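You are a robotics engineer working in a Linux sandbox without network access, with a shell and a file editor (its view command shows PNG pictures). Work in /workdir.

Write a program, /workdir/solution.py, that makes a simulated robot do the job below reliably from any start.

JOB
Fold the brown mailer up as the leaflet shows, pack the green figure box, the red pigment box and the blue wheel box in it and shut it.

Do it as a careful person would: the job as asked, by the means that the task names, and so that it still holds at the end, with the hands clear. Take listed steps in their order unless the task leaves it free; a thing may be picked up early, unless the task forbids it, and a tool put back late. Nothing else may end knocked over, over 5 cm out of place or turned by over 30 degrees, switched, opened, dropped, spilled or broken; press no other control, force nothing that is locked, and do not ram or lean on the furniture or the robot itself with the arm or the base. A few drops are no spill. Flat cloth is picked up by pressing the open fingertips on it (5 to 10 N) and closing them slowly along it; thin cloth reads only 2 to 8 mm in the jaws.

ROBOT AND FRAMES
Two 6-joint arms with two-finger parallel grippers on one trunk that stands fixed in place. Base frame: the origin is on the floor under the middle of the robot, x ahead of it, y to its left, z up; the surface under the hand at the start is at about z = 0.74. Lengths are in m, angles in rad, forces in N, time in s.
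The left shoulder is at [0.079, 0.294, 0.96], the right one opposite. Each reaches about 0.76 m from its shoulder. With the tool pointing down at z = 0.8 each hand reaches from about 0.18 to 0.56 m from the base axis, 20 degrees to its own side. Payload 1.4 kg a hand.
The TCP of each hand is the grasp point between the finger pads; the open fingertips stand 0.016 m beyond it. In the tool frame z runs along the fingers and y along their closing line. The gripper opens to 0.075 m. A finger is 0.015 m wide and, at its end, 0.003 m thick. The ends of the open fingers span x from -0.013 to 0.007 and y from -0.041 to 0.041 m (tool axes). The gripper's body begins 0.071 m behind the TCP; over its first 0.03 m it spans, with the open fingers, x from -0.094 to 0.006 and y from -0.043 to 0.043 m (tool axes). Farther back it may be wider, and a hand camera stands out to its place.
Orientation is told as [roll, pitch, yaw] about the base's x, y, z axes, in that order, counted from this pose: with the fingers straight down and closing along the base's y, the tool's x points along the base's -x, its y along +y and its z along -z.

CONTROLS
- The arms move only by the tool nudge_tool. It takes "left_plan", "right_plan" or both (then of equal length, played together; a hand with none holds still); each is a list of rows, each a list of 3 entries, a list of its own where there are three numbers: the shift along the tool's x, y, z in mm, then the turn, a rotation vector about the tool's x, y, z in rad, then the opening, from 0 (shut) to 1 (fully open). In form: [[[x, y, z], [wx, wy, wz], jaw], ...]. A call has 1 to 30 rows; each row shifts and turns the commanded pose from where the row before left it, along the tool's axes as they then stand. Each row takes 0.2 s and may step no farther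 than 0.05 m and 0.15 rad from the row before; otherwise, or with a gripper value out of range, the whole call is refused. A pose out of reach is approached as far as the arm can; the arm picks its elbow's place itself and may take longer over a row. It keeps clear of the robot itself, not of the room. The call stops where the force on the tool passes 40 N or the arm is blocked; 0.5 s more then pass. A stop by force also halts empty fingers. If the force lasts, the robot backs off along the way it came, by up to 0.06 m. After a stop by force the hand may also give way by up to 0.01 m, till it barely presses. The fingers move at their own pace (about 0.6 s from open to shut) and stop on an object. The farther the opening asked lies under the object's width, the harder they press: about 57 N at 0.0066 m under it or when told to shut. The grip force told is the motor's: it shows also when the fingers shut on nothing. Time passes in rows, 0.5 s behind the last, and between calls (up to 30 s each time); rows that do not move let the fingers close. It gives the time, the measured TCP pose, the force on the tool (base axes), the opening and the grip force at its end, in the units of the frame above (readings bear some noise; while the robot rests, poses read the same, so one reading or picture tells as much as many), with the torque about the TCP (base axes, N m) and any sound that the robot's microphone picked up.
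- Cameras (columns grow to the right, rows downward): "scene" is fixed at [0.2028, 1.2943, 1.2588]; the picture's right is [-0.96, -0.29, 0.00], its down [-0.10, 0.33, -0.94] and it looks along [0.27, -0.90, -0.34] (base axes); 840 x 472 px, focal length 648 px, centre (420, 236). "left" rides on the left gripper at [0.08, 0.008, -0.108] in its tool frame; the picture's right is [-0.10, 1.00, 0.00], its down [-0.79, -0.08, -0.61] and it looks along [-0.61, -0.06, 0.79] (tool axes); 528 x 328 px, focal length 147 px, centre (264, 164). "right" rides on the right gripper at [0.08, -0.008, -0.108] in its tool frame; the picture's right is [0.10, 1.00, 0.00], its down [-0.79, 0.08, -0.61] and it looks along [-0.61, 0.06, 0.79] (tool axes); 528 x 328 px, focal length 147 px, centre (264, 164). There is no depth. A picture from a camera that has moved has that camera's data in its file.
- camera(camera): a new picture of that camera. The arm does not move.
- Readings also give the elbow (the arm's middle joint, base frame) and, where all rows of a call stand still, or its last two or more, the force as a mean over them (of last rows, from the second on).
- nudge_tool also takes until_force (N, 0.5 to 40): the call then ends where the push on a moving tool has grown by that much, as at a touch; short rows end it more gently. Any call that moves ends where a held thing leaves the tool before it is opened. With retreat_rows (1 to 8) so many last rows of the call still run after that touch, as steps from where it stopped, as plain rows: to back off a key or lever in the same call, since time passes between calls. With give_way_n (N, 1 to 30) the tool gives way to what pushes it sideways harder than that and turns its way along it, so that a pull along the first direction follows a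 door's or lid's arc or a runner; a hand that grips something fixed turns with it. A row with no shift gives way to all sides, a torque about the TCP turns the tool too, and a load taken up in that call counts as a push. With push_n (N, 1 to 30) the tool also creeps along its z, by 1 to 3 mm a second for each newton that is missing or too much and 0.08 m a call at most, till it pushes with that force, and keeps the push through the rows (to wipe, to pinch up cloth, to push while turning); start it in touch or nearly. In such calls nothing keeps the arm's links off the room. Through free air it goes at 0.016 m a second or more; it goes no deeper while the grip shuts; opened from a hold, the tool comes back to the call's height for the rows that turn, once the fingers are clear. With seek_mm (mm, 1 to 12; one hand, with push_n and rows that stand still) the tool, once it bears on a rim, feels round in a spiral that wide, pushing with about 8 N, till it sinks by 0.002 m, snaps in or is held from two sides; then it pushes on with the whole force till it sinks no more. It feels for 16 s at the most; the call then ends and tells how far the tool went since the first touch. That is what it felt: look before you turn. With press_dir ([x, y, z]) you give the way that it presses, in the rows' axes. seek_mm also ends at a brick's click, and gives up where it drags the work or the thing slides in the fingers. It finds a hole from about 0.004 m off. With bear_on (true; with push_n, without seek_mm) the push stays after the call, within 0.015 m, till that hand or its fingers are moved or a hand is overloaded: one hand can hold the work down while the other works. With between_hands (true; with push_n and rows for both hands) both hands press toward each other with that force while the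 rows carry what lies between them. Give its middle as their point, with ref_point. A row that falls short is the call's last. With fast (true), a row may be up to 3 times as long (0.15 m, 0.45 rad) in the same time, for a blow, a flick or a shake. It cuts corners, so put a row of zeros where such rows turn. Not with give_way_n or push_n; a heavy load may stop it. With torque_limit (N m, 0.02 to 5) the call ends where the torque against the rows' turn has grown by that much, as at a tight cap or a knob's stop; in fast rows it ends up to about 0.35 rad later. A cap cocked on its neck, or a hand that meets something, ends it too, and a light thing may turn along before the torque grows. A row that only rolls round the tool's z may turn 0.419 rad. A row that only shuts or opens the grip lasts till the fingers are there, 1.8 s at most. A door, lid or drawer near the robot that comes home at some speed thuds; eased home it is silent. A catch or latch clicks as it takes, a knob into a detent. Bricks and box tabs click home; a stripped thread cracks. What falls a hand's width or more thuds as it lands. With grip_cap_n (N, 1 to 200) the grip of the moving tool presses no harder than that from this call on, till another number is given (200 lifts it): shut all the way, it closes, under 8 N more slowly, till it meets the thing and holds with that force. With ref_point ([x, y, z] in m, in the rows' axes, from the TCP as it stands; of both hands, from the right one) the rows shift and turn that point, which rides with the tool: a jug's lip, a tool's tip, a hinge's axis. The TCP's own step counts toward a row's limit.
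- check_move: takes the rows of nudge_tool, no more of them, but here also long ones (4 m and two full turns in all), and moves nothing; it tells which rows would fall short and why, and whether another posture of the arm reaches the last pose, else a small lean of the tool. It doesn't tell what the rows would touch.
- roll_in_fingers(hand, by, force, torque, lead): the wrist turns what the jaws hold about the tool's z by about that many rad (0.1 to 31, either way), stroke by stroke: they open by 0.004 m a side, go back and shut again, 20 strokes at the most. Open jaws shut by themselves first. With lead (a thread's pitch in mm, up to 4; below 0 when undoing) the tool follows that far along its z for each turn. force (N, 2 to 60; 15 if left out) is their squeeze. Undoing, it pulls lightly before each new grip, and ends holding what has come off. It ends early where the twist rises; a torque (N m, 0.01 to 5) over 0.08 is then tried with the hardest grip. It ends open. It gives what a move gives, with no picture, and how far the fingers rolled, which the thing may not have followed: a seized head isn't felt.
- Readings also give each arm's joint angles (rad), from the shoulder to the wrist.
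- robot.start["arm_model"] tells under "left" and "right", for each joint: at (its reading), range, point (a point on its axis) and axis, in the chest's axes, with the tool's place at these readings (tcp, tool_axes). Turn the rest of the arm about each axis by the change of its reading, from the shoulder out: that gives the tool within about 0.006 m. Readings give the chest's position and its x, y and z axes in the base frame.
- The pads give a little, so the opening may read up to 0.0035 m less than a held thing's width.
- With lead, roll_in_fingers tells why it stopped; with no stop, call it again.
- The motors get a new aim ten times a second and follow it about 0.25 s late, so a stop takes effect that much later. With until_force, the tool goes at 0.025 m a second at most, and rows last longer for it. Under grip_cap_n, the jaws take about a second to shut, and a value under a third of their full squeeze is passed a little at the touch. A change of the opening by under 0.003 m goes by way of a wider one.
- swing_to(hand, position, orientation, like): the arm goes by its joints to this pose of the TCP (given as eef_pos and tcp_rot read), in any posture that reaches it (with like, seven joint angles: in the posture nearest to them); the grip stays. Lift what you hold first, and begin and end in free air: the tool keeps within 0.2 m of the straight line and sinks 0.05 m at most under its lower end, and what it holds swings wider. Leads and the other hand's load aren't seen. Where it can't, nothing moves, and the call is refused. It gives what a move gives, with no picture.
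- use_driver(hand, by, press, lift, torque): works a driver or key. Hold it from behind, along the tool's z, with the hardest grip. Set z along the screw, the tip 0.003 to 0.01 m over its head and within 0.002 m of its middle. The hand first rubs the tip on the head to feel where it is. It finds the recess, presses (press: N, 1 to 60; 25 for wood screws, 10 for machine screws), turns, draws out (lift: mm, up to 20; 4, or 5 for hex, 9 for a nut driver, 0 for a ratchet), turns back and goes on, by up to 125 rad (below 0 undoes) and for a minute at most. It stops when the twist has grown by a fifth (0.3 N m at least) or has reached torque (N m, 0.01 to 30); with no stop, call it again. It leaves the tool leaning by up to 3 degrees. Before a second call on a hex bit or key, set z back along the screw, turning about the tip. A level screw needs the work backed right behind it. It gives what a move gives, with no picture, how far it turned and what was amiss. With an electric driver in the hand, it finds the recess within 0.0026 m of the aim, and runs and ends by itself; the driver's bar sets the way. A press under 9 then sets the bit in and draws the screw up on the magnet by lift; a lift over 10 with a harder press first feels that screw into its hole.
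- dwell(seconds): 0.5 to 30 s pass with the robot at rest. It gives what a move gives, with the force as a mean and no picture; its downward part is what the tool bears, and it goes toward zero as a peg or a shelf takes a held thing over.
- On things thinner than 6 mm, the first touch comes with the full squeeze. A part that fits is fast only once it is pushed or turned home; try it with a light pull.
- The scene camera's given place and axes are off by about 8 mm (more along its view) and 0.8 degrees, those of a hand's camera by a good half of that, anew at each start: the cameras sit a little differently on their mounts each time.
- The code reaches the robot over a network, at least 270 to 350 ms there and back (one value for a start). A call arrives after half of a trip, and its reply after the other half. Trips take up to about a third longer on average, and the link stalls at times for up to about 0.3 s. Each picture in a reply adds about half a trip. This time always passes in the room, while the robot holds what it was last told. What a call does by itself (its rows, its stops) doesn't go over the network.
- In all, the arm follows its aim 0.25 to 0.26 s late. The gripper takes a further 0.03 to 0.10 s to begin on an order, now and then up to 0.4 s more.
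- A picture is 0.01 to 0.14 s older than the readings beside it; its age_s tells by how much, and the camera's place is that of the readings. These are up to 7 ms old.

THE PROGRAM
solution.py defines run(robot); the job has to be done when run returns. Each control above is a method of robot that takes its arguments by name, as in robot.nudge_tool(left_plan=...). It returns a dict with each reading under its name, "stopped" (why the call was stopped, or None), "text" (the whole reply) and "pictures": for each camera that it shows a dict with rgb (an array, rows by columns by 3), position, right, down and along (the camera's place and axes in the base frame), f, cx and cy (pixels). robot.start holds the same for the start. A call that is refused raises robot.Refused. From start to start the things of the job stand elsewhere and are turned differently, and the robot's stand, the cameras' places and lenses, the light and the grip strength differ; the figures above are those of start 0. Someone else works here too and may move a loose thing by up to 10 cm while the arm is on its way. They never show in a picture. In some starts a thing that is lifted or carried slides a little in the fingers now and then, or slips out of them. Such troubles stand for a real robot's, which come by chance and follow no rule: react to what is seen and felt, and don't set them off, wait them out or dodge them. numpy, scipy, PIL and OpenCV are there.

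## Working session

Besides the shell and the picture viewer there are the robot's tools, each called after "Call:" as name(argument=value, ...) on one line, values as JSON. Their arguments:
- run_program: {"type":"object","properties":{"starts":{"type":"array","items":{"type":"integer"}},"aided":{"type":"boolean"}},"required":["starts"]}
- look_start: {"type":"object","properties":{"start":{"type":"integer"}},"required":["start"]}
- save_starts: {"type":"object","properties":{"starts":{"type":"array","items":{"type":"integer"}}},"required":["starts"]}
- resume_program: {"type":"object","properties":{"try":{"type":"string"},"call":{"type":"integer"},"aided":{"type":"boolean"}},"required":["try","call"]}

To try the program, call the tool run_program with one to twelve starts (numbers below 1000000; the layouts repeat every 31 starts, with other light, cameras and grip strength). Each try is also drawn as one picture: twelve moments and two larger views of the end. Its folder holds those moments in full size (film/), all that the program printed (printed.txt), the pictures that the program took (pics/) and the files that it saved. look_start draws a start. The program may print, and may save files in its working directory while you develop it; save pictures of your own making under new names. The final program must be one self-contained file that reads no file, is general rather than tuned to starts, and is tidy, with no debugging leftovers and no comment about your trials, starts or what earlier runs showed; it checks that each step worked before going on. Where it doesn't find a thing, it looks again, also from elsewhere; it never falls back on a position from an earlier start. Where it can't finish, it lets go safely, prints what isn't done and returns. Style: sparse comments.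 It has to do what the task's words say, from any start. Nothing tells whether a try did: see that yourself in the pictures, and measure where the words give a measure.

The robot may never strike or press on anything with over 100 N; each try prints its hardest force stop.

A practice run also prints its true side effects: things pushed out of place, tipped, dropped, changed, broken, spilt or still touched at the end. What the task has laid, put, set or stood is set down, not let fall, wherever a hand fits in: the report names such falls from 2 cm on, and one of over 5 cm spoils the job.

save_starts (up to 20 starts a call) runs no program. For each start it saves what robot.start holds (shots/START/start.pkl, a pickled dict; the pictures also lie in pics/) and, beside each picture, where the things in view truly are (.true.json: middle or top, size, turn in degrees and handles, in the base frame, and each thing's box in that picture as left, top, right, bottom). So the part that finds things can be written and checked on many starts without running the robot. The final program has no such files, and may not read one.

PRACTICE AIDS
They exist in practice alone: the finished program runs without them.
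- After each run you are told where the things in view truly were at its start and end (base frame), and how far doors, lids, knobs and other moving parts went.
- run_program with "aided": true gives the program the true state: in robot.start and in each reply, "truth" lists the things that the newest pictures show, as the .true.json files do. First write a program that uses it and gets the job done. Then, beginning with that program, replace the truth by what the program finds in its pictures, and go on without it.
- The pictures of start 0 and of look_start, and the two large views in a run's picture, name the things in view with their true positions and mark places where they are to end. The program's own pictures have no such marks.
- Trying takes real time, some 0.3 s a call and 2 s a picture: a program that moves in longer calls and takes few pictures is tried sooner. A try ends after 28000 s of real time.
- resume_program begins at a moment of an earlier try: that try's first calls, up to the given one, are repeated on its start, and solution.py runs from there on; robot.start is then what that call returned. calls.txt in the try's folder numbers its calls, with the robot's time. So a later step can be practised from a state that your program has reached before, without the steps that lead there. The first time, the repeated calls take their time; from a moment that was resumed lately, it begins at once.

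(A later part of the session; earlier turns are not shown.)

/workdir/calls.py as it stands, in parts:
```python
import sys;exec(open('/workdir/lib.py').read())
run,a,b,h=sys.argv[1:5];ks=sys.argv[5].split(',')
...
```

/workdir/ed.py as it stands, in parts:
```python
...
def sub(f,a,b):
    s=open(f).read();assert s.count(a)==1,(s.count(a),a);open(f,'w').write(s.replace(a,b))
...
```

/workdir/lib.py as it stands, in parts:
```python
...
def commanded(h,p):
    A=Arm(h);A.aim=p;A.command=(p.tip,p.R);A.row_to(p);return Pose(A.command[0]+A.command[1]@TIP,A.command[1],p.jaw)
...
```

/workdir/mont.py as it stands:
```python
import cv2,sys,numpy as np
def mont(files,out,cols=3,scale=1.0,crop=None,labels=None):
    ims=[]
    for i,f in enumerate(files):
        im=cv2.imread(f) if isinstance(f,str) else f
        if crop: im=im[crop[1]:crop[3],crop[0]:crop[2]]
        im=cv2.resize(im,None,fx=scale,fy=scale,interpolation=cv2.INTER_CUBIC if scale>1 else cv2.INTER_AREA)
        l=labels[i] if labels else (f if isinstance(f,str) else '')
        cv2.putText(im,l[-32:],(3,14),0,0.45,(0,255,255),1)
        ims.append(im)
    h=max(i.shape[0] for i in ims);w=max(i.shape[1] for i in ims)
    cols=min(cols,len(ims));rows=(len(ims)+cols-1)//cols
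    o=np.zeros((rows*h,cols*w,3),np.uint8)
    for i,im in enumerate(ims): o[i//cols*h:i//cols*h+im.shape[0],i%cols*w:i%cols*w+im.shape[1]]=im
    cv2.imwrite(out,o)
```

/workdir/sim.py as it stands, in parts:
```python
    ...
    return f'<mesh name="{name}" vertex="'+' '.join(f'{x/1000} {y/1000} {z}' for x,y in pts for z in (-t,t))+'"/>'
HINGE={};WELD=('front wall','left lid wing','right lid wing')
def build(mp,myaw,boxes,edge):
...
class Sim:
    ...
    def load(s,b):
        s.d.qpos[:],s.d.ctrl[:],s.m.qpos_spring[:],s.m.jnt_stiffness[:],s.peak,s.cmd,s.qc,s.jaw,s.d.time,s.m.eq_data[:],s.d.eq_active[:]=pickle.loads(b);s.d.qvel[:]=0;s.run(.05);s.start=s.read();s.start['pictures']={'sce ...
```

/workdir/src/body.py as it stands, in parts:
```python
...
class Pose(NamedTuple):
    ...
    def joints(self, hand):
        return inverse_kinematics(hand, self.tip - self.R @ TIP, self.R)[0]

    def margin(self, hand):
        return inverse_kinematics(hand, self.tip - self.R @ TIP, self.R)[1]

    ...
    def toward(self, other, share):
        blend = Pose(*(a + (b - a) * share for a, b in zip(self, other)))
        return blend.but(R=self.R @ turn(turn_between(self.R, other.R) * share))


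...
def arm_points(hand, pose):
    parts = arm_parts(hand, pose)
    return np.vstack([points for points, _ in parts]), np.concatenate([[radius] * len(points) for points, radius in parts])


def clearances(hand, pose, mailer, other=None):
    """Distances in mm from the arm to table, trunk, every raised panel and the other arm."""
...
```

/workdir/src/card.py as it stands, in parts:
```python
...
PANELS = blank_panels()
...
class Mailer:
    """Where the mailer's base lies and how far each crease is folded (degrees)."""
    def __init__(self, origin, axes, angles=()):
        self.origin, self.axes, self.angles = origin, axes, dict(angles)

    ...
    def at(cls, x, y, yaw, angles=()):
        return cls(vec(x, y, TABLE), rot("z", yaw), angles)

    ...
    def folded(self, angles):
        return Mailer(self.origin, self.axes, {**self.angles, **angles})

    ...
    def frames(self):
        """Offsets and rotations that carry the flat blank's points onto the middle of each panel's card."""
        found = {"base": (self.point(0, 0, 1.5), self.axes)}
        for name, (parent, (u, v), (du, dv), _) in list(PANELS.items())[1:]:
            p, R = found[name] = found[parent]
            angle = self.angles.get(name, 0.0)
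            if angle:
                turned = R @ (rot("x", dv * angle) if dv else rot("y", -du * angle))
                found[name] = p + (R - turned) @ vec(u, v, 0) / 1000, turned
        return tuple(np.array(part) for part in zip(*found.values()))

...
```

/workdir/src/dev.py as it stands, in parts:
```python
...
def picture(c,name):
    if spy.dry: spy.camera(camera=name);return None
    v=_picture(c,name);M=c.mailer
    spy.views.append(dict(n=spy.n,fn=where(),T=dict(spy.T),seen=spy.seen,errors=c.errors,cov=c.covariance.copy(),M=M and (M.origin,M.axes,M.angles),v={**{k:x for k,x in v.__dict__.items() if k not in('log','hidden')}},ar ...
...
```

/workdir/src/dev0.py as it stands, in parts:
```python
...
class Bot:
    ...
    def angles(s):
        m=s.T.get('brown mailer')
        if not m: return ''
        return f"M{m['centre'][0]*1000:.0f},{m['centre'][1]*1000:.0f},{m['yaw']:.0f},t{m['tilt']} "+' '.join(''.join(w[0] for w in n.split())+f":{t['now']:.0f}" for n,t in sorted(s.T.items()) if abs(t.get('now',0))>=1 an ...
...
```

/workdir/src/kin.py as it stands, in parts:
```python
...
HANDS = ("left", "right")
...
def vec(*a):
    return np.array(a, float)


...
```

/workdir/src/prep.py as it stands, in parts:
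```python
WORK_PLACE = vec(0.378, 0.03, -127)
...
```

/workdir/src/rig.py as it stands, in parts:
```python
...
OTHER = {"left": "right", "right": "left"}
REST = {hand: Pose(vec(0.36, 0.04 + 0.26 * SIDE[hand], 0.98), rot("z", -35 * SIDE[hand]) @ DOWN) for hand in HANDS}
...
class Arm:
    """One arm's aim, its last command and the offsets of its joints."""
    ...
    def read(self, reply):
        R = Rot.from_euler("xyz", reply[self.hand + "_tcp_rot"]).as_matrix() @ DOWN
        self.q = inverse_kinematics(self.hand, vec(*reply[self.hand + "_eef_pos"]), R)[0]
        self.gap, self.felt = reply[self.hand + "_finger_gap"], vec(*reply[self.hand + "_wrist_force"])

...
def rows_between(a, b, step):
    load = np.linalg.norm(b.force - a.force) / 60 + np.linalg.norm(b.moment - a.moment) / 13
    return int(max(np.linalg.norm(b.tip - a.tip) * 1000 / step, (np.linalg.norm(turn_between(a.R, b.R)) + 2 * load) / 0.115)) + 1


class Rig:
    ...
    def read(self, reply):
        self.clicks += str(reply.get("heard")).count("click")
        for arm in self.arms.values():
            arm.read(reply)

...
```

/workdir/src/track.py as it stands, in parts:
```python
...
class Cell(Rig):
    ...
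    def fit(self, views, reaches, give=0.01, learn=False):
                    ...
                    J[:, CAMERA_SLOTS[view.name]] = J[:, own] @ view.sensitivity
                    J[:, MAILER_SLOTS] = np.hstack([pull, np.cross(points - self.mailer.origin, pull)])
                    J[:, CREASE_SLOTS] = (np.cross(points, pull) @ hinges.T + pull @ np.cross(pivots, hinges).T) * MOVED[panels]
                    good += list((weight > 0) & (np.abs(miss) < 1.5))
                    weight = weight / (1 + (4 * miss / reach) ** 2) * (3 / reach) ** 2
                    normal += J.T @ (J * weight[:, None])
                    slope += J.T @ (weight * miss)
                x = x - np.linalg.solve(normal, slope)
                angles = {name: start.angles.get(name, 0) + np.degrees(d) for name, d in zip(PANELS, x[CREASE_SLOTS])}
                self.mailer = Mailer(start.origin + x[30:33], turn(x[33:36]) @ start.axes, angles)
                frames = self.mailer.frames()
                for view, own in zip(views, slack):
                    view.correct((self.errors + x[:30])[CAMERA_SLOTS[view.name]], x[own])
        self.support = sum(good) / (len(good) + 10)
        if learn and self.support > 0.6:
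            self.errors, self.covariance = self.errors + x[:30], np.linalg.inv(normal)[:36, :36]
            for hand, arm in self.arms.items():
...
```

```bash
cd /workdir && cat src/fold.py src/shut.py
```

```text
HANDOVER, STATION = vec(0.44, 0.035, -126), vec(0.45, 0.025, -93)
LOCKED_SIDE = {hand: {"front wall": 84, "back wall": 88.5, f"{hand} front ear": 90, f"{hand} back ear": 90, f"{hand} outer wall": 90,
                      f"{hand} wall top": 82, f"{hand} inner wall": 97.5} for hand in HANDS}


def attitude(mailer, hand, out=0, forward=0, roll=0):
    """Fingers down, the hand leaning out to its own side and pointing forward to the lid by so many degrees."""
    return mailer.axes @ rot("y", -SIDE[hand] * out) @ rot("x", forward) @ rot("z", 90 - SIDE[hand] * roll) @ DOWN


def finger(mailer, hand, w, v, z, out=0, forward=0, roll=0, jaw=0.0, force=NONE):
    """A pose in the mailer's axes (mm, degrees); w and out count toward the hand's own side."""
    s, R = SIDE[hand], attitude(mailer, hand, out, forward, roll)
    return within_reach(hand, Pose(mailer.point(-s * w, v, z), R, jaw, mailer.axes @ (vec(*force) * (-s, 1, 1))))


def pinch(mailer, hand, panel, w, v, heading, flip, jaw=0.0, above=0.0):
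    """Fingers on both faces of a panel; heading 0 points inward, 90 toward the lid's end of the flat blank."""
    s, (c, n) = SIDE[hand], cos_sin(heading)
    z, x = vec(s * c, n, 0), flip * vec(-s * n, c, 0)
    return Pose(mailer.on(panel, -s * w, v, above), mailer.frame(panel)[1] @ np.column_stack([x, np.cross(z, x), z]), jaw)


def hold_down(cell, hand, pose, push=14):
    cell.travel(hand, pose.raised(22), cell.mailer)
    cell.move({hand: [pose, pose.but(force=vec(0, 0, -push / 2))]}, step=6)
    missing = np.clip(push - cell.arms[hand].felt[2], 0, push)
    cell.move({hand: pose.but(force=vec(0, 0, -push / 2 - 0.8 * missing))})


def lift_off(cell, hand, mm=30):
    pose = cell.arms[hand].aim
    cell.move({hand: [pose.raised(0), pose.raised(mm)]}, step=10)


def raise_wing(cell):
    """Presses a fingertip against the edge of the right lid wing and lifts it by friction, to get a handle."""
    hold_down(cell, "left", finger(cell.mailer, "left", 66, 175, 5, 28, 25), 12)

    def on_arc(radius, angle, lean, inward=0.0, upward=0.0):
        c, s = cos_sin(angle)
        return finger(cell.mailer, "right", 92.5 + radius * c, 207, radius * s, -lean, 12,
                      force=(-inward * c - upward * s, 0, upward * c - inward * s))

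    def engage(radius, lean, push):
        return [on_arc(radius, 0, lean), on_arc(radius, 0, lean, 0, -3), on_arc(66, 0, lean, 1.5, -3), on_arc(66, 0, lean, push, -3)]

    cell.travel("right", on_arc(76, 0, 6).raised(30), cell.mailer)
    cell.observe(["right"])
    if cell.mailer.angles["right lid wing"] < 10:
        cell.move({"right": engage(76, 6, 6.5)}, step=4)
        cell.move({"right": [on_arc(66, angle, 6 + 0.6 * angle, 5.5, 1.8) for angle in range(0, 51, 10)]
                   + [on_arc(85, 45, 25), on_arc(90, 15, 0)]}, step=14)
    cell.move({"right": engage(80, -8, 5)}, step=5)
    cell.move({"right": [on_arc(60, angle, -8 + 0.3 * angle, 3 - angle / 25, 1.8) for angle in range(0, 76, 15)]
               + [on_arc(65, 30, 0), on_arc(95, 25, 0)]}, step=12)
    lift_off(cell, "left")
    cell.mailer = cell.mailer.folded({"right lid wing": 35})
    cell.observe(["right", "scene"], {"right lid wing": (0, 70)})


def wing_grip(mailer, wall, lid, wing, push=0.0, twist=0.0, heading=-35, jaw=0.0):
    """The right hand on the right lid wing with back wall, lid and wing at these angles, pushing the wall forward."""
    state = mailer.folded({"back wall": wall, "lid": lid, "right lid wing": wing})
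    pose = pinch(state, "right", "right lid wing", 124, 198, heading, -1, jaw)
    return pose.but(force=state.frame("back wall")[1][:, 2] * push, moment=mailer.axes[:, 0] * twist)


def fold_back_wall(cell):
    """Takes the lid by its wing and bends the back wall far past upright, so that it springs back to upright."""
    mailer, wing = cell.mailer, cell.mailer.angles["right lid wing"]
    hold_down(cell, "left", finger(mailer, "left", -45, -38, 5, 20, 28, 70), 13)
    near = wing_grip(mailer, 0, 0, wing, heading=0, jaw=0.45)
    cell.travel("right", near.backed(55), mailer)
    cell.move({"right": [near.backed(12), wing_grip(mailer, 0, 0, 50, heading=-20, jaw=0.25), wing_grip(mailer, 3, 0, 56, jaw=0.15)]
               + [wing_grip(mailer, 3, 0, 56)] * 3}, step=8)
    check_hold(cell, "right")
    cell.move({"right": [wing_grip(mailer, *stage) for stage in (
        (20, 0, 45, 2, 0), (50, 0, 25, 2, -0.1), (90, 0, 0, 2.5, -0.12), (105, -15, -12, 7, -0.65), (120, -30, -15, 7, -0.6),
        (135, -45, -15, 7, -0.55), (150, -60, -15, 7, -0.45), (160, -72, -15, 7, -0.35))]}, step=12)
    cell.move({"right": [wing_grip(mailer, *stage) for stage in ((140, -62, -10, 5, -0.3), (110, -50, 0, 3, -0.2), (86, -40, 12))]}, step=12)
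    cell.mailer = mailer.folded({"back wall": 86, "lid": -40, "right lid wing": 12})
    lift_off(cell, "left", 60)


def front_grip(mailer, jaw=0.0):
    return pinch(mailer, "left", "front wall", 55, -104, 56, -1, jaw)


def close_on(cell, hand, pose, depth=50, thickness=3):
    """Slides the open jaws over a panel and shuts them."""
    cell.travel(hand, pose.but(jaw=0.6).backed(depth), cell.mailer)
    cell.move({hand: [pose.but(jaw=0.5)] + [pose] * 4}, step=10)
    check_hold(cell, hand, thickness)


def check_hold(cell, hand, thickness=3):
    if abs(cell.arms[hand].gap * 1000 - thickness) > 2.2:
        raise Trouble(f"the {hand} hand has no hold of the card")


def release(cell, hand, depth=55):
    pose = cell.arms[hand].aim.raised(0).but(jaw=0.45)
    exits = [pose.but(R=pose.R @ rot("y", slant)).backed(depth) for slant in (0, 15, -15, 30, -30, 45, -45)]
    cell.move({hand: [pose, pose, max(exits, key=lambda way: min(way.margin(hand), 0.06))]}, step=12)


def carry_to(cell, hand, panel, states, push=0.0, at=NONE):
    """Takes the mailer through these states with the hand that holds this panel."""
    (p, R), pose = cell.mailer.frame(panel), cell.arms[hand].aim
    frames = [state.frame(panel) for state in states]
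    cell.move({hand: [Pose(q + S @ R.T @ (pose.tip - p), S @ R.T @ pose.R).pressing(push, at) for q, S in frames]}, step=14)
    cell.mailer = states[-1]


def fold_front_wall(cell):
    """The right hand, still on the wing, tips the blank back so that the left can take the front wall and bend it up."""
    def tipped(place, tilt, front):
        return Mailer.at(*place, cell.mailer.angles).folded({"front wall": front}).tilted("x", -tilt, (0, 61.5, 0))

    rest(cell, ["left"])
    options = [tipped(HANDOVER, tilt, 0).folded({"back wall": 36 + tilt, "lid": -32, "left back ear": -8, "right back ear": -8}) for tilt in (25, 17, 9)]
    carry_to(cell, "right", "right lid wing", options[:1])
    cell.travel("left", front_grip(cell.mailer, 0.5).backed(30).raised(115), cell.mailer)
    cell.observe(["left", "scene"], mm=10, degrees=5, tilt=5, options=options)
    close_on(cell, "left", front_grip(cell.mailer))
    release(cell, "right")
    rest(cell, ["right"])
    carry_to(cell, "left", "front wall", [tipped(HANDOVER, 24, 10), tipped(STATION, 22, 22), tipped(STATION, 0, 58)])
    carry_to(cell, "left", "front wall", [tipped(STATION, 0, wall) for wall in (60, 85, 115, 85, 62)], push=5)
    release(cell, "left")
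    cell.mailer = cell.mailer.folded({"back wall": 68, "lid": -32, "front wall": 56})


def hold_front(cell, hand, panel="front wall"):
    """Takes the front wall, or its folded ear, and stands the wall upright."""
    spot = (65, -104, 62, 1) if panel == "front wall" else (126, -106, 90, -1)
    cell.travel(hand, pinch(cell.mailer, hand, panel, *spot, 0.5).backed(70), cell.mailer)
    mailer = cell.observe([hand, "scene"], {"front wall": (35, 95)})
    close_on(cell, hand, pinch(mailer, hand, panel, *spot))
    carry_to(cell, hand, panel, [mailer.folded({"front wall": 88})], push=6)


def ear_stroke(mailer, hand, wall, end):
    """The fingertip's way round the end of an ear and on until the ear is bent so far."""
    ear, standing = f"{hand} {wall} ear", mailer.angles[wall + " wall"]
    stages = {"back": ((-10, standing, 92, 58, 0), (45, 87, 98, 48, 28), (90, 88, 110, 42, 32), (135, 88, 110, 10, 35), (167, 85, 108, 12, 40)),
              "front": ((-10, standing, -101, 38, 25), (90, standing, -101, 30, 28), (167, standing, -101, 22, 20))}[wall]

    def behind(angle, w=144, gap=5):
        upright, v, out, forward = (np.interp(angle, np.transpose(stages)[0], column) for column in np.transpose(stages)[1:])
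        state = mailer.folded({ear: angle, wall + " wall": upright})
        push = state.frame(ear)[1][:, 2] * max(angle, 0) / 80 * (gap == 5)
        return within_reach(hand, Pose(state.on(ear, -SIDE[hand] * w, v, -gap), attitude(mailer, hand, out, forward), force=push))

    start = mailer.angles[ear]
    return [behind(start, 180, 20), behind(start, 148, 16)] + [behind(angle) for angle in np.linspace(start, end, 11)]


def fold_ear(cell, hand, wall, end=167):
    ear = f"{hand} {wall} ear"
    stroke = ear_stroke(look_from_side(cell, hand, {ear: (-50, 120)}), hand, wall, end)
    cell.travel(hand, stroke[0].raised(25), cell.mailer)
    cell.move({hand: stroke + [stroke[-1].raised(0), stroke[-2].backed(55)]}, step=10)
    cell.mailer = cell.mailer.folded({ear: 0.6 * end - 10})


def side_stroke(mailer, hand):
    """The open hand's way: the inner finger lifts the side wall and rolls it in, the outer one backs it."""
    s, inner, poses = SIDE[hand], f"{hand} inner wall", []
    for outer, top, bend, reach, out, forward, gap, push in (
            (12, 0, 0, 52, 45, 0, 10, 0), (35, 0, 0, 52, 48, 5, 40, 1), (60, 3, 3, 46, 50, 15, 70, 1), (88, 6, 6, 38, 50, 28, 75, 1.5),
            (90, 25, 10, 38, 45, 36, 75, 3), (90, 48, 15, 39, 35, 42, 75, 3.5), (90, 68, 22, 41, 24, 46, 70, 3.5),
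            (90, 82, 38, 42, 12, 46, 58, 3), (90, 90, 55, 42, 4, 46, 43, 2), (90, 88, 72, 42, 0, 46, 28, 0), (90, 74, 106, 39, 0, 46, 10, 0)):
        state = mailer.folded({f"{hand} outer wall": outer, f"{hand} wall top": top, inner: bend})
        pose = Pose(state.on(inner, -s * (183 + reach), 10, -2), attitude(mailer, hand, out, forward), gap / 75, state.frame(inner)[1][:, 2] * push)
        poses.append(pose.by_finger(s * mailer.axes[:, 0]))
    return poses


def roll_side(cell, hand):
    mailer = look_from_side(cell, hand, {f"{hand} outer wall": (10, 60)})
    stroke = side_stroke(mailer, hand)
    under = stroke[0].toward(stroke[1], 0.4)
    cell.travel(hand, under.backed(45), mailer)
    cell.move({hand: [under] + stroke[1:] + stroke[-1:]}, step=7)
    cell.mailer = mailer.folded({f"{hand} {panel}": 90 for panel in ("outer wall", "wall top", "inner wall", "front ear", "back ear")})


def hold_back(cell):
    """Draws the back wall upright by its half-folded left ear."""
    ear = "left back ear"
    mailer = look_from_side(cell, "left", {"back wall": (45, 95), ear: (20, 120)})
    close_on(cell, "left", pinch(mailer, "left", ear, 114, 84, -35, -1), 70)
    carry_to(cell, "left", ear, [mailer.folded({"back wall": wall, ear: angle}) for wall, angle in ((63, 70), (63, 88), (76, 97), (86, 100))])
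    carry_to(cell, "left", ear, [mailer.folded({"back wall": 91, ear: 100})], 14, 0.5 * CAMERA_MOUNT)


def seat_side(cell, hand):
    """Presses the tabs of the rolled wall into their slots with the palm."""
    pose = cell.arms[hand].aim.raised(-6)
    cell.move({hand: [pose.pressing(push, PALM_EDGE) for push in (6, 18, 18)]}, step=4)
    cell.move({hand: [pose.pressing(18, PALM_EDGE).but(jaw=0.2)] * 3})
    if cell.clicks == 0:
        raise Trouble(f"the {hand} wall's tabs did not click home")
    cell.clicks = 0
    cell.mailer = cell.mailer.folded(LOCKED_SIDE[hand])
    cell.locked |= set(LOCKED_SIDE[hand])


def look_from_side(cell, hand, creases):
    cell.travel(hand, finger(cell.mailer, hand, 180, -10, 130, 28, 15), cell.mailer)
    return cell.observe([hand, "scene"], creases)


def hook_front(cell):
    """Swings the held ear in until the camera's mount rests on the front wall: one hand then keeps both walls up."""
    hold_front(cell, "right", "right front ear")
    mailer, ear = cell.mailer, "left back ear"
    carry_to(cell, "left", ear, [mailer.folded({"back wall": wall, ear: angle}) for wall, angle in ((82, 100), (84, 120))])
    carry_to(cell, "left", ear, [mailer.folded({"back wall": 91, ear: 121})], 14, 0.65 * CAMERA_MOUNT)
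    release(cell, "right")


def release_front(cell, hand):
    carry_to(cell, hand, "front wall", [cell.mailer.folded({"front wall": 58})], push=2)
    release(cell, hand)


def raise_side(cell, hand):
    """The other hand tips the mailer so that this one gets a finger under the side wall and bends it up."""
    holder, s = OTHER[hand], SIDE[hand]
    mailer = look_from_side(cell, hand, {f"{hand} back ear": (30, 130), f"{hand} front ear": (30, 130)})
    stroke, holding = side_stroke(mailer, hand), cell.arms[holder].aim
    cell.travel(hand, stroke[0].but(tip=stroke[0].tip + mailer.axes @ (-0.04 * s, 0, 0.02)), mailer)
    carry_to(cell, holder, "base", [mailer.tilted("y", 13 * s, (103 * s, 0, 0))], 8, 0.4 * CAMERA_MOUNT)
    cell.move({hand: [stroke[0], stroke[0].toward(stroke[1], 0.6)]}, step=10)
    cell.move({holder: holding}, step=10)
    cell.mailer = mailer.folded({f"{hand} outer wall": 30})
    cell.move({hand: [stroke[1], stroke[2].toward(stroke[3], 0.3), stroke[1], stroke[0].toward(stroke[1], 0.6).backed(45)]}, step=14)


def hold_side(cell, hand):
    """Grips a finished side wall and holds the mailer down by it."""
    mailer = look_from_side(cell, hand, {})
    pose = finger(mailer, hand, 100, 0, 42, 0, 30)
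    close_on(cell, hand, pose, 60, 9)
    cell.move({hand: pose.pressing(10)})


LID_PLACE = vec(0.41, 0.0, -90)


def wing_stroke(mailer, hand, end=172):
    """The fingertip's way from behind a lid wing round to its front, folding it flat on the lid."""
    wing = hand + " lid wing"
    angles, outs, forwards = np.transpose(((0, 58, 2), (45, 50, 30), (90, 42, 46), (135, 25, 56), (172, 10, 58)))

    def behind(angle, w=142, gap=5):
        state = mailer.folded({wing: angle})
        R = attitude(mailer, hand, np.interp(angle, angles, outs), np.interp(angle, angles, forwards))
        push = state.frame(wing)[1][:, 2] * np.interp(angle, (0, 50, 150, 172), (0, 2.5, 3, 6)) * (gap == 5)
        return within_reach(hand, Pose(state.on(wing, -SIDE[hand] * w, 209, -gap), R, force=push))

    start = mailer.angles[wing]
    return [behind(start, 180, 20), behind(start, 146, 16)] + [behind(angle) for angle in np.linspace(start, end, 11)]


def look_at_lid(cell, hand, creases):
    cell.travel(hand, finger(cell.mailer, hand, 190, 0, 175, 45, 20), cell.mailer)
    return cell.observe([hand, "scene"], creases, mm=10)


def hold_lid(cell):
    """The right hand takes the lid at its corner, stands it upright and turns the tray square to the robot."""
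    mailer = look_at_lid(cell, "right", {"lid": (-50, 30)})
    close_on(cell, "right", pinch(mailer, "right", "lid", 68, 241, -25, -1), 60)
    stages = ((mailer.place, -5), (LID_PLACE, 0), (LID_PLACE, 20), (LID_PLACE, -3))
    carry_to(cell, "right", "lid", [Mailer.at(*place, mailer.angles).folded({"lid": lid}) for place, lid in stages], push=3)
    carry_to(cell, "right", "lid", [cell.mailer], push=6)


def hold_tuck(cell, hand):
    mailer = look_at_lid(cell, hand, {"tuck flap": (-15, 75)})
    pose = pinch(mailer, hand, "tuck flap", 66, 292, -12, -1)
    close_on(cell, hand, pose)
    cell.move({hand: pose.pressing(7)})


def fold_wing(cell, hand):
    wing = hand + " lid wing"
    stroke = wing_stroke(look_at_lid(cell, hand, {wing: (-20, 110)}), hand)
    cell.travel(hand, stroke[0], cell.mailer)
    cell.move({hand: stroke + [stroke[-1].raised(0), stroke[-2].backed(70)]}, step=10)
    cell.mailer = cell.mailer.folded({wing: 92})


def bend_tuck(cell, hand):
    """Creases the held tuck flap; with the lid leaning back, the push down keeps the tray from tipping."""
    mailer = cell.mailer
    stages = ((-14, 9), (-29, 27), (-32, 104), (-24, 75), (0, 62))
    carry_to(cell, hand, "tuck flap", [mailer.folded({"lid": lid, "tuck flap": tuck}) for lid, tuck in stages], push=10)
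    release(cell, hand)


def on_tuck(mailer, lid, tuck, gap=4):
    tip = mailer.folded({"lid": lid, "tuck flap": tuck}).on("tuck flap", 0, 292, -gap)
    return within_reach("right", Pose(tip, attitude(mailer, "right", 32, np.interp(lid + tuck, (70, 120, 170), (25, 35, 52)))))


def on_lid(mailer, hand, lid, along, push=0.0, gap=4):
    state = mailer.folded({"lid": lid})
    return within_reach(hand, Pose(state.on("lid", 0, 134 + along, -gap), attitude(mailer, hand, 32, 12), force=state.frame("lid")[1][:, 2] * push))


def steer(cell, hand, poses):
    """Follows the poses, adding what force it takes to keep the fingertip on them."""
    arm = cell.arms[hand]
    for pose in poses:
        cell.move({hand: pose.but(force=np.clip(arm.aim.force + 220 * (arm.aim.tip - arm.pose.tip), -7, 7))}, step=8)


def shut_lid(cell):
    """One fingertip on the tuck flap draws the lid down and steers the flap in; the other keeps the tray from sliding."""
    mailer = look_at_lid(cell, "right", {"lid": (-20, 60), "tuck flap": (30, 90)})
    lid, tuck = mailer.angles["lid"], mailer.angles["tuck flap"]
    cell.travel("right", on_tuck(mailer, lid, tuck, gap=30), mailer)
    cell.move({"right": [on_tuck(mailer, *stage).pressing(1.5) for stage in np.linspace((lid, tuck), (45, 68), 5)]}, step=8)
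    cell.mailer = mailer.folded({"lid": 45, "tuck flap": 66})
    cell.travel("left", on_lid(mailer, "left", 48, 22, gap=35), cell.mailer)
    cell.move({"left": [on_lid(mailer, "left", 48, 20), on_lid(mailer, "left", 50, 20, 5)]}, step=8)
    stages = ((44, 82), (44, 96), (44, 107), (46, 108), (50, 108), (55, 108), (60, 107), (65, 104), (68, 101), (68, 100))
    steer(cell, "right", [on_tuck(mailer, *stage) for stage in stages])
    cell.move({"right": [on_tuck(mailer, 67, 94).pressing(1), on_tuck(mailer, 58, 90, gap=12)], "left": on_lid(mailer, "left", 68, 20, 6)}, step=10)
    cell.move({"right": [on_lid(mailer, "right", 60, 135, gap=20)] + [on_lid(mailer, "right", lid, 92, push) for lid, push in ((60, 0), (75, 2), (90, 5), (90, 10), (90, 10))]}, step=8)
    lift_off(cell, "left", 40)
    lift_off(cell, "right", 40)
    cell.mailer = mailer.folded({"lid": 90, "tuck flap": 90})
```

```bash
cd /workdir && cat src/dev.py; cat lib.py; cat lg sm; cat ed.py
```

```text
import pickle, sys, time, traceback, base64
def fm(a,n=0): return ','.join(f'{x:.{n}f}' for x in a)
def short(n): return ''.join(w[0] for w in n.split())
class Spy:
    def __init__(s,robot):
        s.robot=robot;s.start=robot.start;s.Refused=robot.Refused;s.n=RESUME[0] if RESUME else 0;s.T={};s.at=dict.fromkeys(PANELS,-9);s.out=open('log.txt','w');s.marks={};s.views=[];s.calls=[];s.note(s.start);s.dry='hq' in robot.__dict__;s.cell=None;s.last={};s.quiet=0
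    def note(s,r):
        s.seen=[]
        for t in r.get('truth') or []: n=t['name'].replace('brown mailer ','');s.T[n]=t;s.at[n]=s.n;s.seen.append(n)
        s.t=r.get('t',getattr(s,'t',0))
    def say(s,*a): print(*a,file=s.out,flush=True)
    def truth(s):
        if s.dry: b=s.robot.d.body('brown mailer');R=b.xmat.reshape(3,3).copy();return Mailer(b.xpos-R[:,2]*.0014,R,{n:t['now'] for n,t in s.T.items() if 'now' in t})
        m=s.T.get('brown mailer');return m and Mailer.at(*m['centre'][:2],m['yaw'],{n:t['now'] for n,t in s.T.items() if 'now' in t})
    def changes(s):
        m=s.T.get('brown mailer');o=[]
        if not m: return ''
        now={short(n):vec(t['now']) for n,t in s.T.items() if 'now' in t};now['M']=vec(*vec(*m['centre'][:2])*1000,m['yaw'],m['tilt'])
        now.update({n[:3].upper():vec(*vec(*t['centre'])*1000,t['yaw'],t.get('tilt',0)) for n,t in s.T.items() if n in BOXES})
            if np.abs(v-s.last.get(k,0)).max()>1.9: s.last[k]=v;o.append(k+':'+fm(v))
        return ' '.join(o)
    def __getattr__(s,k):
        def call(**kw):
            r=getattr(s.robot,k)(**kw);s.n+=1;s.note(r)
            if k!='camera':
                s.calls.append((s.n,{k:v for k,v in r.items() if k!='pictures'},{h:tuple(a.aim) for h,a in s.cell.arms.items()}))
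                for l in r['text'].split('\n'):
                    if not l.startswith(('t:','left_','right_','chest','left joints','right joints','stops so far')) and 'as was asked' not in l: s.say(' TXT',l[:200])
            return r
        return call
def say(*a): spy.say(*a)
def mark(name):
    c=spy.cell;M=c.mailer
    st=dict(cell={k:v for k,v in c.__dict__.items() if k not in('robot','arms','mailer')},M=M and (M.origin,M.axes,M.angles),arms={h:{**a.__dict__,'aim':tuple(a.aim)} for h,a in c.arms.items()},T=spy.T)
    spy.marks[name]=(spy.n,pickle.dumps(st));say('==',name,spy.n,f't{spy.t}')
    if spy.dry: pickle.dump((spy.robot.state(),spy.marks[name]),open(name+'.mark','wb'))
def chain(c,first=0,last=99):
    for i,s in list(enumerate(CHAIN))[first:last]:
        try: exec(s,globals(),dict(c=c))
        finally:
            T=spy.truth();now={short(n):a for n,a in T.angles.items()};say('##',i,s[:22],fm(T.place*[1e3,1e3,1]),*[f'{k}:{a:.0f}' for k,a in now.items() if abs(a-spy.seen_angles.get(k,0))>3]);spy.seen_angles=now
        mark(str(i+1))
Spy.seen_angles={}
CHAIN="""survey(c)
clear_boxes(c)
place_blank(c);calibrate(c,9,2)
raise_wing(c)
fold_back_wall(c)
fold_front_wall(c)
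hold_front(c,"left");fold_ear(c,"right","front");release_front(c,"left")
hold_front(c,"right");fold_ear(c,"left","back",120)
hold_back(c);release(c,"right")
fold_ear(c,"right","back")
raise_side(c,"right")
hook_front(c)
roll_side(c,"right");seat_side(c,"right")
release(c,"right",70);rest(c,["right"]);release(c,"left",80);rest(c,["left"]);hold_side(c,"right")
fold_ear(c,"left","front");fold_ear(c,"left","back")
raise_side(c,"left");roll_side(c,"left");seat_side(c,"left");release(c,"left",70);release(c,"right",70);rest(c)
shift_tray(c,PACKING_PLACE);look_from_side(c,"right",{})
for i,n in enumerate(BOXES): pack_box(c,n,3+16*i);say(n,lies_in_tray(c,n))
hold_lid(c);fold_wing(c,"left")
hold_tuck(c,"left");release(c,"right");fold_wing(c,"right")
rest(c,["right"]);bend_tuck(c,"left");rest(c,["left"])
shut_lid(c);rest(c);c.picture("scene")""".split('\n')
def where():
    f=sys._getframe(2)
    while f.f_code.co_name in('travel','rest','move'): f=f.f_back
    return f.f_code.co_name[:12]
_move=Rig.move
def move(c,goals,*a,**k):
    tr=sys._getframe(1).f_code.co_name=='travel'
    if SPLIT and not tr and where() in SPLIT and any(isinstance(g,list) for g in goals.values()):
        G={h:g if isinstance(g,list) else [g] for h,g in goals.items()}
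        for i in range(max(map(len,G.values()))): move(c,{h:g[min(i,len(g)-1)] for h,g in G.items()},*a,**k)
        return
    try: _move(c,goals,*a,**k)
    finally:
        ch=spy.changes();M=c.mailer
        if M and (ch or not tr and not spy.quiet):
            say(where(),*[f"{h[0].upper()}{fm((a.pose.tip-M.origin)@M.axes*1000)} e{fm((a.pose.tip-a.aim.tip)@M.axes*1000)} F{fm(a.felt@M.axes)}"+(f" g{a.gap*1000:.2g}" if a.gap>.0003 else '') for h,a in c.arms.items() if h in goals],ch)
Rig.move=move
_picture=Cell.picture
def picture(c,name):
    if spy.dry: spy.camera(camera=name);return None
    v=_picture(c,name);M=c.mailer
    spy.views.append(dict(n=spy.n,fn=where(),T=dict(spy.T),seen=spy.seen,errors=c.errors,cov=c.covariance.copy(),M=M and (M.origin,M.axes,M.angles),v={**{k:x for k,x in v.__dict__.items() if k not in('log','hidden')}},arms={h:tuple(a.pose) for h,a in c.arms.items()}));return v
Cell.picture=picture
def dry_patches():
    G=globals()
    def fit(c,*a,**k): c.mailer=spy.truth();c.support=1;return 1
    Cell.fit=fit;Cell.scan=lambda *a,**k:None;G['find_blank']=lambda v:spy.truth();G['find_box']=lambda v,n,floor=0:vec(*spy.T[n]['centre'][:2],spy.T[n]['yaw'])
def check(c):
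    T=spy.truth()
    if T and not spy.dry: say(' est-true',fm((c.mailer.place-T.place)*[1e3,1e3,1],1),*[f'{short(n)}{c.mailer.angles.get(n,0)-a:+.0f}' for n,a in T.angles.items() if abs(c.mailer.angles.get(n,0)-a)>5 and spy.at[n]>spy.n-3],f's{c.support:.2f}')
_observe=Cell.observe;CHEAT=0
def observe(c,cams,*a,**k):
    _observe(c,cams,*a,**k);check(c)
    if not spy.dry: spy.views[-1]['obs']=(len(cams),a,{n:[m.__dict__ for m in x] if n=='options' else x for n,x in k.items()},where())
    if CHEAT and spy.truth(): c.mailer=c.mailer.folded({n:x for n,x in spy.truth().angles.items() if abs(x-c.mailer.angles.get(n,0))>8 and spy.at[n]>spy.n-len(cams)})
    return c.mailer
Cell.observe=observe
job=globals().get('run')
def run(robot):
    global spy
    spy=Spy(robot);c=spy.cell=Cell(spy)
    if spy.dry: dry_patches()
    st=getattr(robot,'botstate',None) if spy.dry else RESUME and base64.b64decode(RESUME[1])
    if st:
        st=pickle.loads(st);c.mailer=st['M'] and Mailer(*st['M']);spy.T={**st['T'],**spy.T};c.__dict__.update(st['cell'])
        for h,a in st['arms'].items(): c.arms[h].__dict__.update({**a,'aim':Pose(*a['aim'])})
    elif spy.dry: c.mailer=spy.truth()
    say('start',spy.changes())
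    try: main(c)
    except (Trouble,robot.Refused) as e: say('TROUBLE',str(e)[:150],[f.name+':'+str(f.lineno) for f in traceback.extract_tb(e.__traceback__)][1:-2])
    except Exception: say(repr(sys.exc_info()[1]),[f.name+':'+str(f.lineno) for f in traceback.extract_tb(sys.exc_info()[2])][1:])
    mark('end');pickle.dump(spy.marks,open('marks.pkl','wb'))
    if not spy.dry: pickle.dump(spy.views,open('views.pkl','wb'));pickle.dump(spy.calls,open('calls.pkl','wb'))
import sys;sys.path.insert(0,"/workdir")
for f in open('/workdir/parts').read().split(): exec(compile(open(f'/workdir/src/{f}.py').read(),f'/workdir/src/{f}.py','exec'))
import pickle,glob,time,top
from mont import mont
np.set_printoptions(suppress=True,linewidth=190,precision=1)
def draw(v,M,reach=3,sc=1):
    im=v.rgb[...,::-1].copy();im[v.hidden>0]=im[v.hidden>0]//2+np.uint8([60,0,0]);im=cv2.resize(im,None,fx=sc,fy=sc);F=M.frames()
    pa,fl,px,out,w=match_edges(v,F,reach)
    for q,k in zip(v.project(carry(F,pa,fl)),w): cv2.circle(im,tuple(np.int32(((q+.5)*sc-.5)*8)),8,(0,255,0) if k else (0,0,255),-1,16,3)
    return im
class Shot:
    def __init__(s,n): s.start=top.start(n)
    def camera(s,camera): return s.start
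def truecam(c,v,M):
    c.expect(M,.01,.01);c.fit([v],(30,20,12,8,5,3,3));return c.support
def rundir(run): return glob.glob(f'/workdir/runs/{run}*')[0]
def records(run): return pickle.load(open(rundir(run)+'/views.pkl','rb'))
def revive(r):
    v=View.__new__(View);v.__dict__.update(r['v']);v.log=np.log(cv2.GaussianBlur(v.rgb.astype(np.float32),(0,0),.6)+6);v.hidden=np.zeros(v.rgb.shape[:2],np.uint8)
    for h,p in r['arms'].items(): v.hide_arm(h,Pose(*p))
    v.balance();m=r['T']['brown mailer'];v.T=Mailer.at(*m['centre'][:2],m['yaw'],{n:t['now'] for n,t in r['T'].items() if 'now' in t});v.M=r['M'] and Mailer(*r['M']);v.r=r;return v
def judge(M,h,p,o=None,ign=()):
    """worst of margin*100 and clearances"""
    if p.margin(h)<0: return round(p.margin(h)*100)-20,'reach'
    d=clearances(h,p,M,o and arm_points(OTHER[h],o));d={k:v for k,v in d.items() if not any(i in k for i in ign)};d['reach']=p.margin(h)*100;k=min(d,key=d.get);return round(d[k]),(''.join(w[0] for w in k.split()) if ' ' in k else k)
def observations(run):
    """(cell, views, args, kwargs, truth) for each observe call of a run; cell.picture replays"""
    R=records(run)
    for i,r in enumerate(R):
        if 'obs' in r:
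            n,a,k,_=r['obs'];vs=[revive(x) for x in R[i-n+1:i+1]];c=Cell.__new__(Cell);c.errors,c.covariance,c.mailer=r['errors'],r['cov'].copy(),vs[0].M;c.picture={v.name:v for v in vs}.get
            k={**k,**({'options':[Mailer(**m) for m in k['options']]} if 'options' in k else {})};yield c,vs,a,k,vs[-1].T
def tilt(M): return np.degrees(np.arccos(min(1,M.axes[2,2])))
def ang(M): return ' '.join(f"{''.join(w[0] for w in n.split())}:{a:.0f}" for n,a in M.angles.items() if abs(a)>3)
PN='hand wrist motor fore f1 f2 f3 f4 palm stalk cam'.split()
def near(a,b,n=1):
    """closest parts of left pose a and right pose b"""
    return sorted((round((cdist(x,y).min()-r-s)*1e3),PN[i],PN[j]) for i,(x,r) in enumerate(arm_parts('left',a)) for j,(y,s) in enumerate(arm_parts('right',b)))[:n]
def commanded(h,p):
    A=Arm(h);A.aim=p;A.command=(p.tip,p.R);A.row_to(p);return Pose(A.command[0]+A.command[1]@TIP,A.command[1],p.jaw)
def state(run,m):
    st=pickle.loads(pickle.load(open(rundir(run)+'/marks.pkl','rb'))[m][1]);return Mailer(*st['M']),{h:Pose(*a['aim']) for h,a in st['arms'].items()}
def top3(M,h,p,o=None,n=4):
    d=clearances(h,p,M,o and arm_points(OTHER[h],o));return ' '.join(f"{''.join(w[0] for w in k.split()) if ' ' in k else k[:3]}:{d[k]:.0f}" for k in sorted(d,key=d.get)[:n])+f' m{p.margin(h):.2f}'
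#!/bin/sh
# ./lg [tail lines] [run]: logs of the newest run call
n=${2:-$(ls runs | tail -1 | cut -c1-3)}; for d in runs/${n}*; do echo "# $d"; tail -n ${1:-60} $d/log.txt; done
#!/bin/sh
# ./sm [run]: step summary
n=${1:-$(ls runs | tail -1 | cut -c1-3)}; for d in runs/${n}*; do echo "# $d"; grep -E '^##|TROUBLE|TXT|Error|False' $d/log.txt | sed 's/^## //' | cut -c1-170; done
import re
def sub(f,a,b):
    s=open(f).read();assert s.count(a)==1,(s.count(a),a);open(f,'w').write(s.replace(a,b))
def fn(f,name,text):
    """replace (or append) a top-level function"""
    s=open(f).read();m=re.search(rf'^def {name}\(.*?(?=^\S|\Z)',s[0:],re.S|re.M) if f'def {name}(' in s else None
    if m:
        i=m.start();j=re.search(r'\n\n\n(?=\S)|\Z',s[i:]).start()+i;s=s[:i]+text.strip('\n')+(s[j:] or '\n') if text else s[:i]+s[j+3:]
    else: s=s.rstrip('\n')+'\n\n\n'+text.strip('\n')+'\n'
    open(f,'w').write(s)
def put(f,text):
    for t in re.split(r'\n\n\n(?=def )',text.strip('\n')): fn(f,re.match(r'def (\w+)',t)[1],t)
```

```bash
cd /workdir && ls runs | tail -12; ./sm 082; ls; cat dry.py | head -60
```

```text
075_start21
076_start21
077_start21
078_start21
079_start21
080_start21
081_start21
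082_start100
082_start101
082_start102
082_start103
083_start103
# runs/082_start100
0 survey(c) 433,143,-76
1 clear_boxes(c) 433,143,-76
TROUBLE the red pigment box could not be picked up ['main:1437', 'chain:1354', '<module>:1']
# runs/082_start101
0 survey(c) 443,33,-21
1 clear_boxes(c) 443,33,-21
 TXT stopped in row 20 (right hand): the force on the tool passed its limit at 40 N (the readings are from after the stop); the commanded pose is now the measured one
2 place_blank(c);calibra 409,56,-64
TROUBLE stopped in row 20 (right hand): the force on the tool passed its limit at 40 N (the readings are from after the stop); the commanded pose is now the m ['main:1437
# runs/082_start102
0 survey(c) 398,217,-99
1 clear_boxes(c) 398,217,-99
2 place_blank(c);calibra 387,38,-126
3 raise_wing(c) 388,37,-125 rlw:34
4 fold_back_wall(c) 384,43,-124 rbe:-26 bw:80 rlw:12 l:-34
5 fold_front_wall(c) 457,27,-92 fw:53 rbe:-12 bw:58 lbe:-12 l:-28
6 hold_front(c,"left");f 455,26,-92 rfe:92
7 hold_front(c,"right"); 455,29,-92 fw:87 bw:68 lbe:57
8 hold_back(c);release(c 458,28,-91 fw:77 bw:92 lbe:100
9 fold_ear(c,"right","ba 460,27,-89 rbe:95
10 raise_side(c,"right") 468,28,-87 row:19
11 hook_front(c) 468,28,-87 row:26
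TROUBLE a pose is out of the right arm's reach ['main:1437', 'chain:1354', '<module>:1', 'hook_front:1158', 'hold_front:1080', 'close_on:1032', 'travel:621']
# runs/082_start103
0 survey(c) 473,234,-80
1 clear_boxes(c) 473,234,-80
2 place_blank(c);calibra 390,31,-126
3 raise_wing(c) 391,29,-125 rlw:35
4 fold_back_wall(c) 388,35,-125 rbe:-24 bw:79 l:-33 rlw:12
 TXT the right forearm leant on something, up to 7 N
5 fold_front_wall(c) 455,12,-95 fw:53 rbe:-14 bw:56 lbe:-11 l:-30
6 hold_front(c,"left");f 454,11,-95 rfe:91
7 hold_front(c,"right"); 456,11,-95 fw:87 bw:70 lbe:56
8 hold_back(c);release(c 457,12,-94 fw:75 bw:92 lbe:100
9 fold_ear(c,"right","ba 467,26,-91 rbe:90
10 raise_side(c,"right") 463,36,-93 rwt:11
11 hook_front(c) 465,28,-96 fw:89 rbe:52 lbe:120
 TXT right hand out of reach, approached as far as the arm can: row 3 (row 3: the arm would meet the other arm; short by 0.007 m and 0.017 rad)
12 roll_side(c,"right");s 465,28,-96 rfe:86
TROUBLE an arm fell short ['main:1437', 'chain:1354', '<module>:1', 'seat_side:1142']
bak
calls.py
chk.py
design.py
dry
dry.py
ed.py
exp
last.py
law.py
lg
lib.py
mk
mont.py
old
parts
pics
runs
seq1
shots
sim.py
sm
solution.py
src
start0
top.py
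v
vis.py
x
import sys,os,runpy,time,argparse
sys.path.insert(0,'/workdir')
from sim import *
from mont import mont
ap=argparse.ArgumentParser();ap.add_argument('start',type=int);ap.add_argument('-p',default='None');ap.add_argument('-e',type=float,default=0);ap.add_argument('-v',default='');ap.add_argument('-n',type=int,default=4);ap.add_argument('-nb',action='store_true');ap.add_argument('-load');ap.add_argument('-save');ap.add_argument('-t',type=int,default=60);ap.add_argument('-i',default=':');ap.add_argument('-f',default='solution.py')
ap.add_argument('-real');a=ap.parse_args();s=Sim(a.start,eval(a.p),a.nb);s.every=a.e
if a.v: s.views=eval(a.v)
os.makedirs('/workdir/dry',exist_ok=True);os.chdir('/workdir/dry');t00=time.time()
if a.load: st,(_,s.botstate)=pickle.load(open(a.load+'.mark','rb'));s.load(st)
if a.real:
    import glob
    run,call=a.real.split(':');st=pickle.loads(pickle.load(open(glob.glob(f'/workdir/runs/{run}*/marks.pkl')[0],'rb'))[call][1]);T=st['T']
    for n,t in T.items():
        k=n.replace('brown mailer ','')
        if k in HINGE: i=s.m.joint(k).qposadr[0];s.d.qpos[i]=s.m.qpos_spring[i]=np.radians(t['now']);s.peak[list(HINGE).index(k)]=np.radians(abs(t['now'])/.62+17)*(abs(t['now'])>5)
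        elif k in ['brown mailer']+[b[0] for b in s.boxes]: i=s.m.jnt_qposadr[s.m.body(n).jntadr[0]];y=np.radians(t['yaw'])/2;s.d.qpos[i:i+7]=[*t['centre'][:2],t['centre'][2]+.0005,np.cos(y),0,0,np.sin(y)]
    for i,h in enumerate(HANDS):
        q=st['arms'][h]['q']+st['arms'][h]['offsets'];s.d.qpos[s.qa[h]]=q;s.qc[h]=q;s.cmd[h]=forward_kinematics(h,q)[:2];g=st['arms'][h]['gap'];s.jaw[h]=g/.075;s.d.ctrl[7*i+6]=g/2
        for k in(1,-1): s.d.qpos[s.m.joint(f'{h}f{k}').qposadr[0]]=g/2
    s.run(.2);s.start=s.read();s.start['pictures']={'scene':s.scene}
try: runpy.run_path('/workdir/'+a.f)['run'](s)
finally:
    print(''.join(open('log.txt').readlines()[-a.t:]),'sim',round(s.d.time),'real',round(time.time()-t00));s.snap('end')
    fr=eval(f's.frames[{a.i}]');mont([f for _,f in fr],'/workdir/v/d.png',a.n,1,labels=[l for l,_ in fr])
```

```bash
cd /workdir && cat > fake.py <<'EOF'
exec(open('/workdir/lib.py').read())
CHAIN=re.search(r'CHAIN="""(.*?)"""',open('/workdir/src/dev.py').read(),re.S)[1].split('\n')
NOM={4:{'right lid wing':34},6:{'front wall':53,'back wall':58,'lid':-28,'left back ear':-12,'right back ear':-12},7:{'front wall':54},8:{'back wall':68,'left back ear':57},9:{'front wall':77},11:{'right outer wall':22,'front wall':77},12:{'right outer wall':26},14:{'left back ear':75},18:{'lid':-30,'tuck flap':0,'left lid wing':0},21:{'lid':0,'tuck flap':58}}
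class Fake(Cell):
    def __init__(s,M,err=(0,0,0)):
        s.mailer=M;s.arms={h:Arm(h) for h in HANDS};s.locked=set();s.rec={};s.step=0;s.err=vec(*err)/(1e3,1e3,1);s.support=1;s.dirty=0
        for h,a in s.arms.items(): a.aim=REST[h];a.anchored=True;a.felt=vec(0,0,10);a.q=a.aim.joints(h);a.gap=0
    clicks=property(lambda s:1,lambda s,v:None)
    def anchor(s,h): pass
    def observe(s,cams,creases=(),options=(),**k):
        if options: s.mailer=options[1];s.dirty=1
        elif s.dirty: s.mailer=Mailer.at(*(s.mailer.place+s.err),s.mailer.angles);s.dirty=0
        return s.mailer
    def move(s,goals,step=30,**k):
        f=sys._getframe(1);tr=f.f_code.co_name=='travel';names=[]
        while f.f_code.co_name!='<module>': names.append(f.f_code.co_name);f=f.f_back
        goals={h:p if isinstance(p,list) else [p] for h,p in goals.items()};r=s.rec.setdefault((s.step,names[-1]),{})
        def low(k,v): r[k]=min(r.get(k,(999,'')),(v,names[1 if tr else 0][:9]+'~'*tr))
        for i in range(max(map(len,goals.values()))):
            legs={h:(s.arms[h].aim,p[min(i,len(p)-1)]) for h,p in goals.items()};n=max(rows_between(a,b,30) for a,b in legs.values())
            for k in range(n):
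                for h,(a,b) in legs.items(): A=s.arms[h];A.aim=a.toward(b,(k+1)/n);A.q=A.aim.joints(h)
                for h in goals:
                    p=s.arms[h].aim;P,R=arm_points(h,p);d=clearances(h,p,s.mailer,arm_points(OTHER[h],s.arms[OTHER[h]].aim))
                    low('m',min(p.margin(h),commanded(h,p).margin(h)+.03)*100);low('wall',(P[:,1]-R).min()*1e3+410);low('arm',d['other arm']);low('trunk',clearances(h,commanded(h,p),s.mailer)['trunk'])
                    low('tub',(np.maximum.reduce([.44-P[:,0],.42-P[:,1],P[:,2]-.9])-R).min()*1e3)
                    if tr: low('card',min([v for n,v in d.items() if n in PANELS]+[99]))
LIM=dict(m=6,wall=5,arm=5,trunk=25,tub=5,card=5)
def say(*a): pass
def check_hold(*a): pass
def play(err=(0,0,0),first=3,last=22,show=True,place=None):
    c=Fake(Mailer.at(*(WORK_PLACE+vec(*err)/(1e3,1e3,1)*.7)),err)
    for i in range(3,last):
        c.step=i;c.mailer=c.mailer.folded(NOM.get(i,{}));c.dirty|=i in(18,21)
        if i!=17: exec(CHAIN[i].replace(';c.picture("scene")',''),globals(),dict(c=c))
    bad=[f"{i}.{n[:10]} "+' '.join(f'{k}{v:.0f}({w})' for k,(v,w) in r.items() if v<LIM[k]) for (i,n),r in c.rec.items() if i>=first and any(v<LIM[k] for k,(v,w) in r.items())]
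    if show: print(err,*bad,sep='\n  ')
    return c
EOF
time python -c "
exec(open('fake.py').read())
play()"; sed -n 1,30p top.py; python - <<'EOF'
import json,glob
for f in sorted(glob.glob('/workdir/shots/*/pics/*scene.true.json'))[:2]:
    d=json.load(open(f));print([ (t['name'],t.get('centre'),t.get('size')) for t in (d if isinstance(d,list) else d['things']) if 'mailer' not in t['name']])
EOF
```

```text
import cv2,json,pickle,numpy as np
from mont import mont
def truth(s):
    T={}
    for c in ['scene','left','right']:
        for t in json.load(open(f'/workdir/shots/{s}/pics/000_{c}.true.json'))['things']: T[t['name']]=t
    return T
def start(s): return pickle.load(open(f'/workdir/shots/{s}/start.pkl','rb'))
def proj(p,X):
    d=X-np.array(p['position']); z=d@np.array(p['along'])
    return np.stack([p['cx']+p['f']*(d@np.array(p['right']))/z,p['cy']+p['f']*(d@np.array(p['down']))/z],-1),z
def plane(p,o,ex,ey,w,h,res):
    u,v=np.meshgrid(np.arange(w),np.arange(h))
    X=np.array(o)+u[...,None]*res*np.array(ex)+v[...,None]*res*np.array(ey)
    q,z=proj(p,X); q[z<0]=-10
    return cv2.remap(p['rgb'][...,::-1].copy(),q[...,0].astype('f4')-.5,q[...,1].astype('f4')-.5,cv2.INTER_CUBIC)
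[('green figure box', [0.452, -0.269, 0.748], [0.1, 0.055, 0.016]), ('red pigment box', [0.625, 0.008, 0.748], [0.09, 0.05, 0.016]), ('blue wheel box', [0.608, -0.127, 0.748], [0.08, 0.046, 0.016])]
[('green figure box', [0.295, -0.232, 0.748], [0.1, 0.055, 0.016]), ('red pigment box', [0.395, -0.161, 0.748], [0.09, 0.05, 0.016]), ('blue wheel box', [0.492, -0.067, 0.748], [0.08, 0.046, 0.016])]Traceback (most recent call last):
  File "<string>", line 3, in <module>
    play()
    ~~~~^^
  File "<string>", line 35, in play
  File "<string>", line 1, in <module>
  File "/workdir/src/fold.py", line 52, in raise_wing
    if cell.mailer.angles["right lid wing"] < 10:
       ~~~~~~~~~~~~~~~~~~^^^^^^^^^^^^^^^^^^
KeyError: 'right lid wing'

real	0m0.866s
user	0m0.859s
sys	0m0.126s
```

```bash
cd /workdir && python - <<'EOF'
from ed import *
sub('src/card.py','self.origin, self.axes, self.angles = origin, axes, dict(angles)','self.origin, self.axes, self.angles = origin, axes, {**dict.fromkeys(PANELS, 0.0), **dict(angles)}')
sub('src/card.py','angle = self.angles.get(name, 0.0)','angle = self.angles[name]')
sub('src/track.py','start.angles.get(name, 0)','start.angles[name]')
EOF
time python -c "
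exec(open('fake.py').read())
play()"
```

```text
(0, 0, 0)
  4.fold_back_ wall-37(fold_back~)
  5.fold_front wall-49(release)
  10.raise_side wall-21(raise_sid~)
  11.hook_front wall-44(hold_fron~) arm-8(carry_to)
  12.roll_side wall-44(roll_side~) arm-13(roll_side)
  12.seat_side arm-11(seat_side)
  13.release arm-11(release)
  13.rest arm1(rest~)
  15.raise_side tub-43(raise_sid~)
  15.roll_side tub-30(roll_side)
  15.rest card4(rest~)
  21.shut_lid arm5(lift_off)
real	0m13.617s
user	0m12.827s
sys	0m0.968s
```

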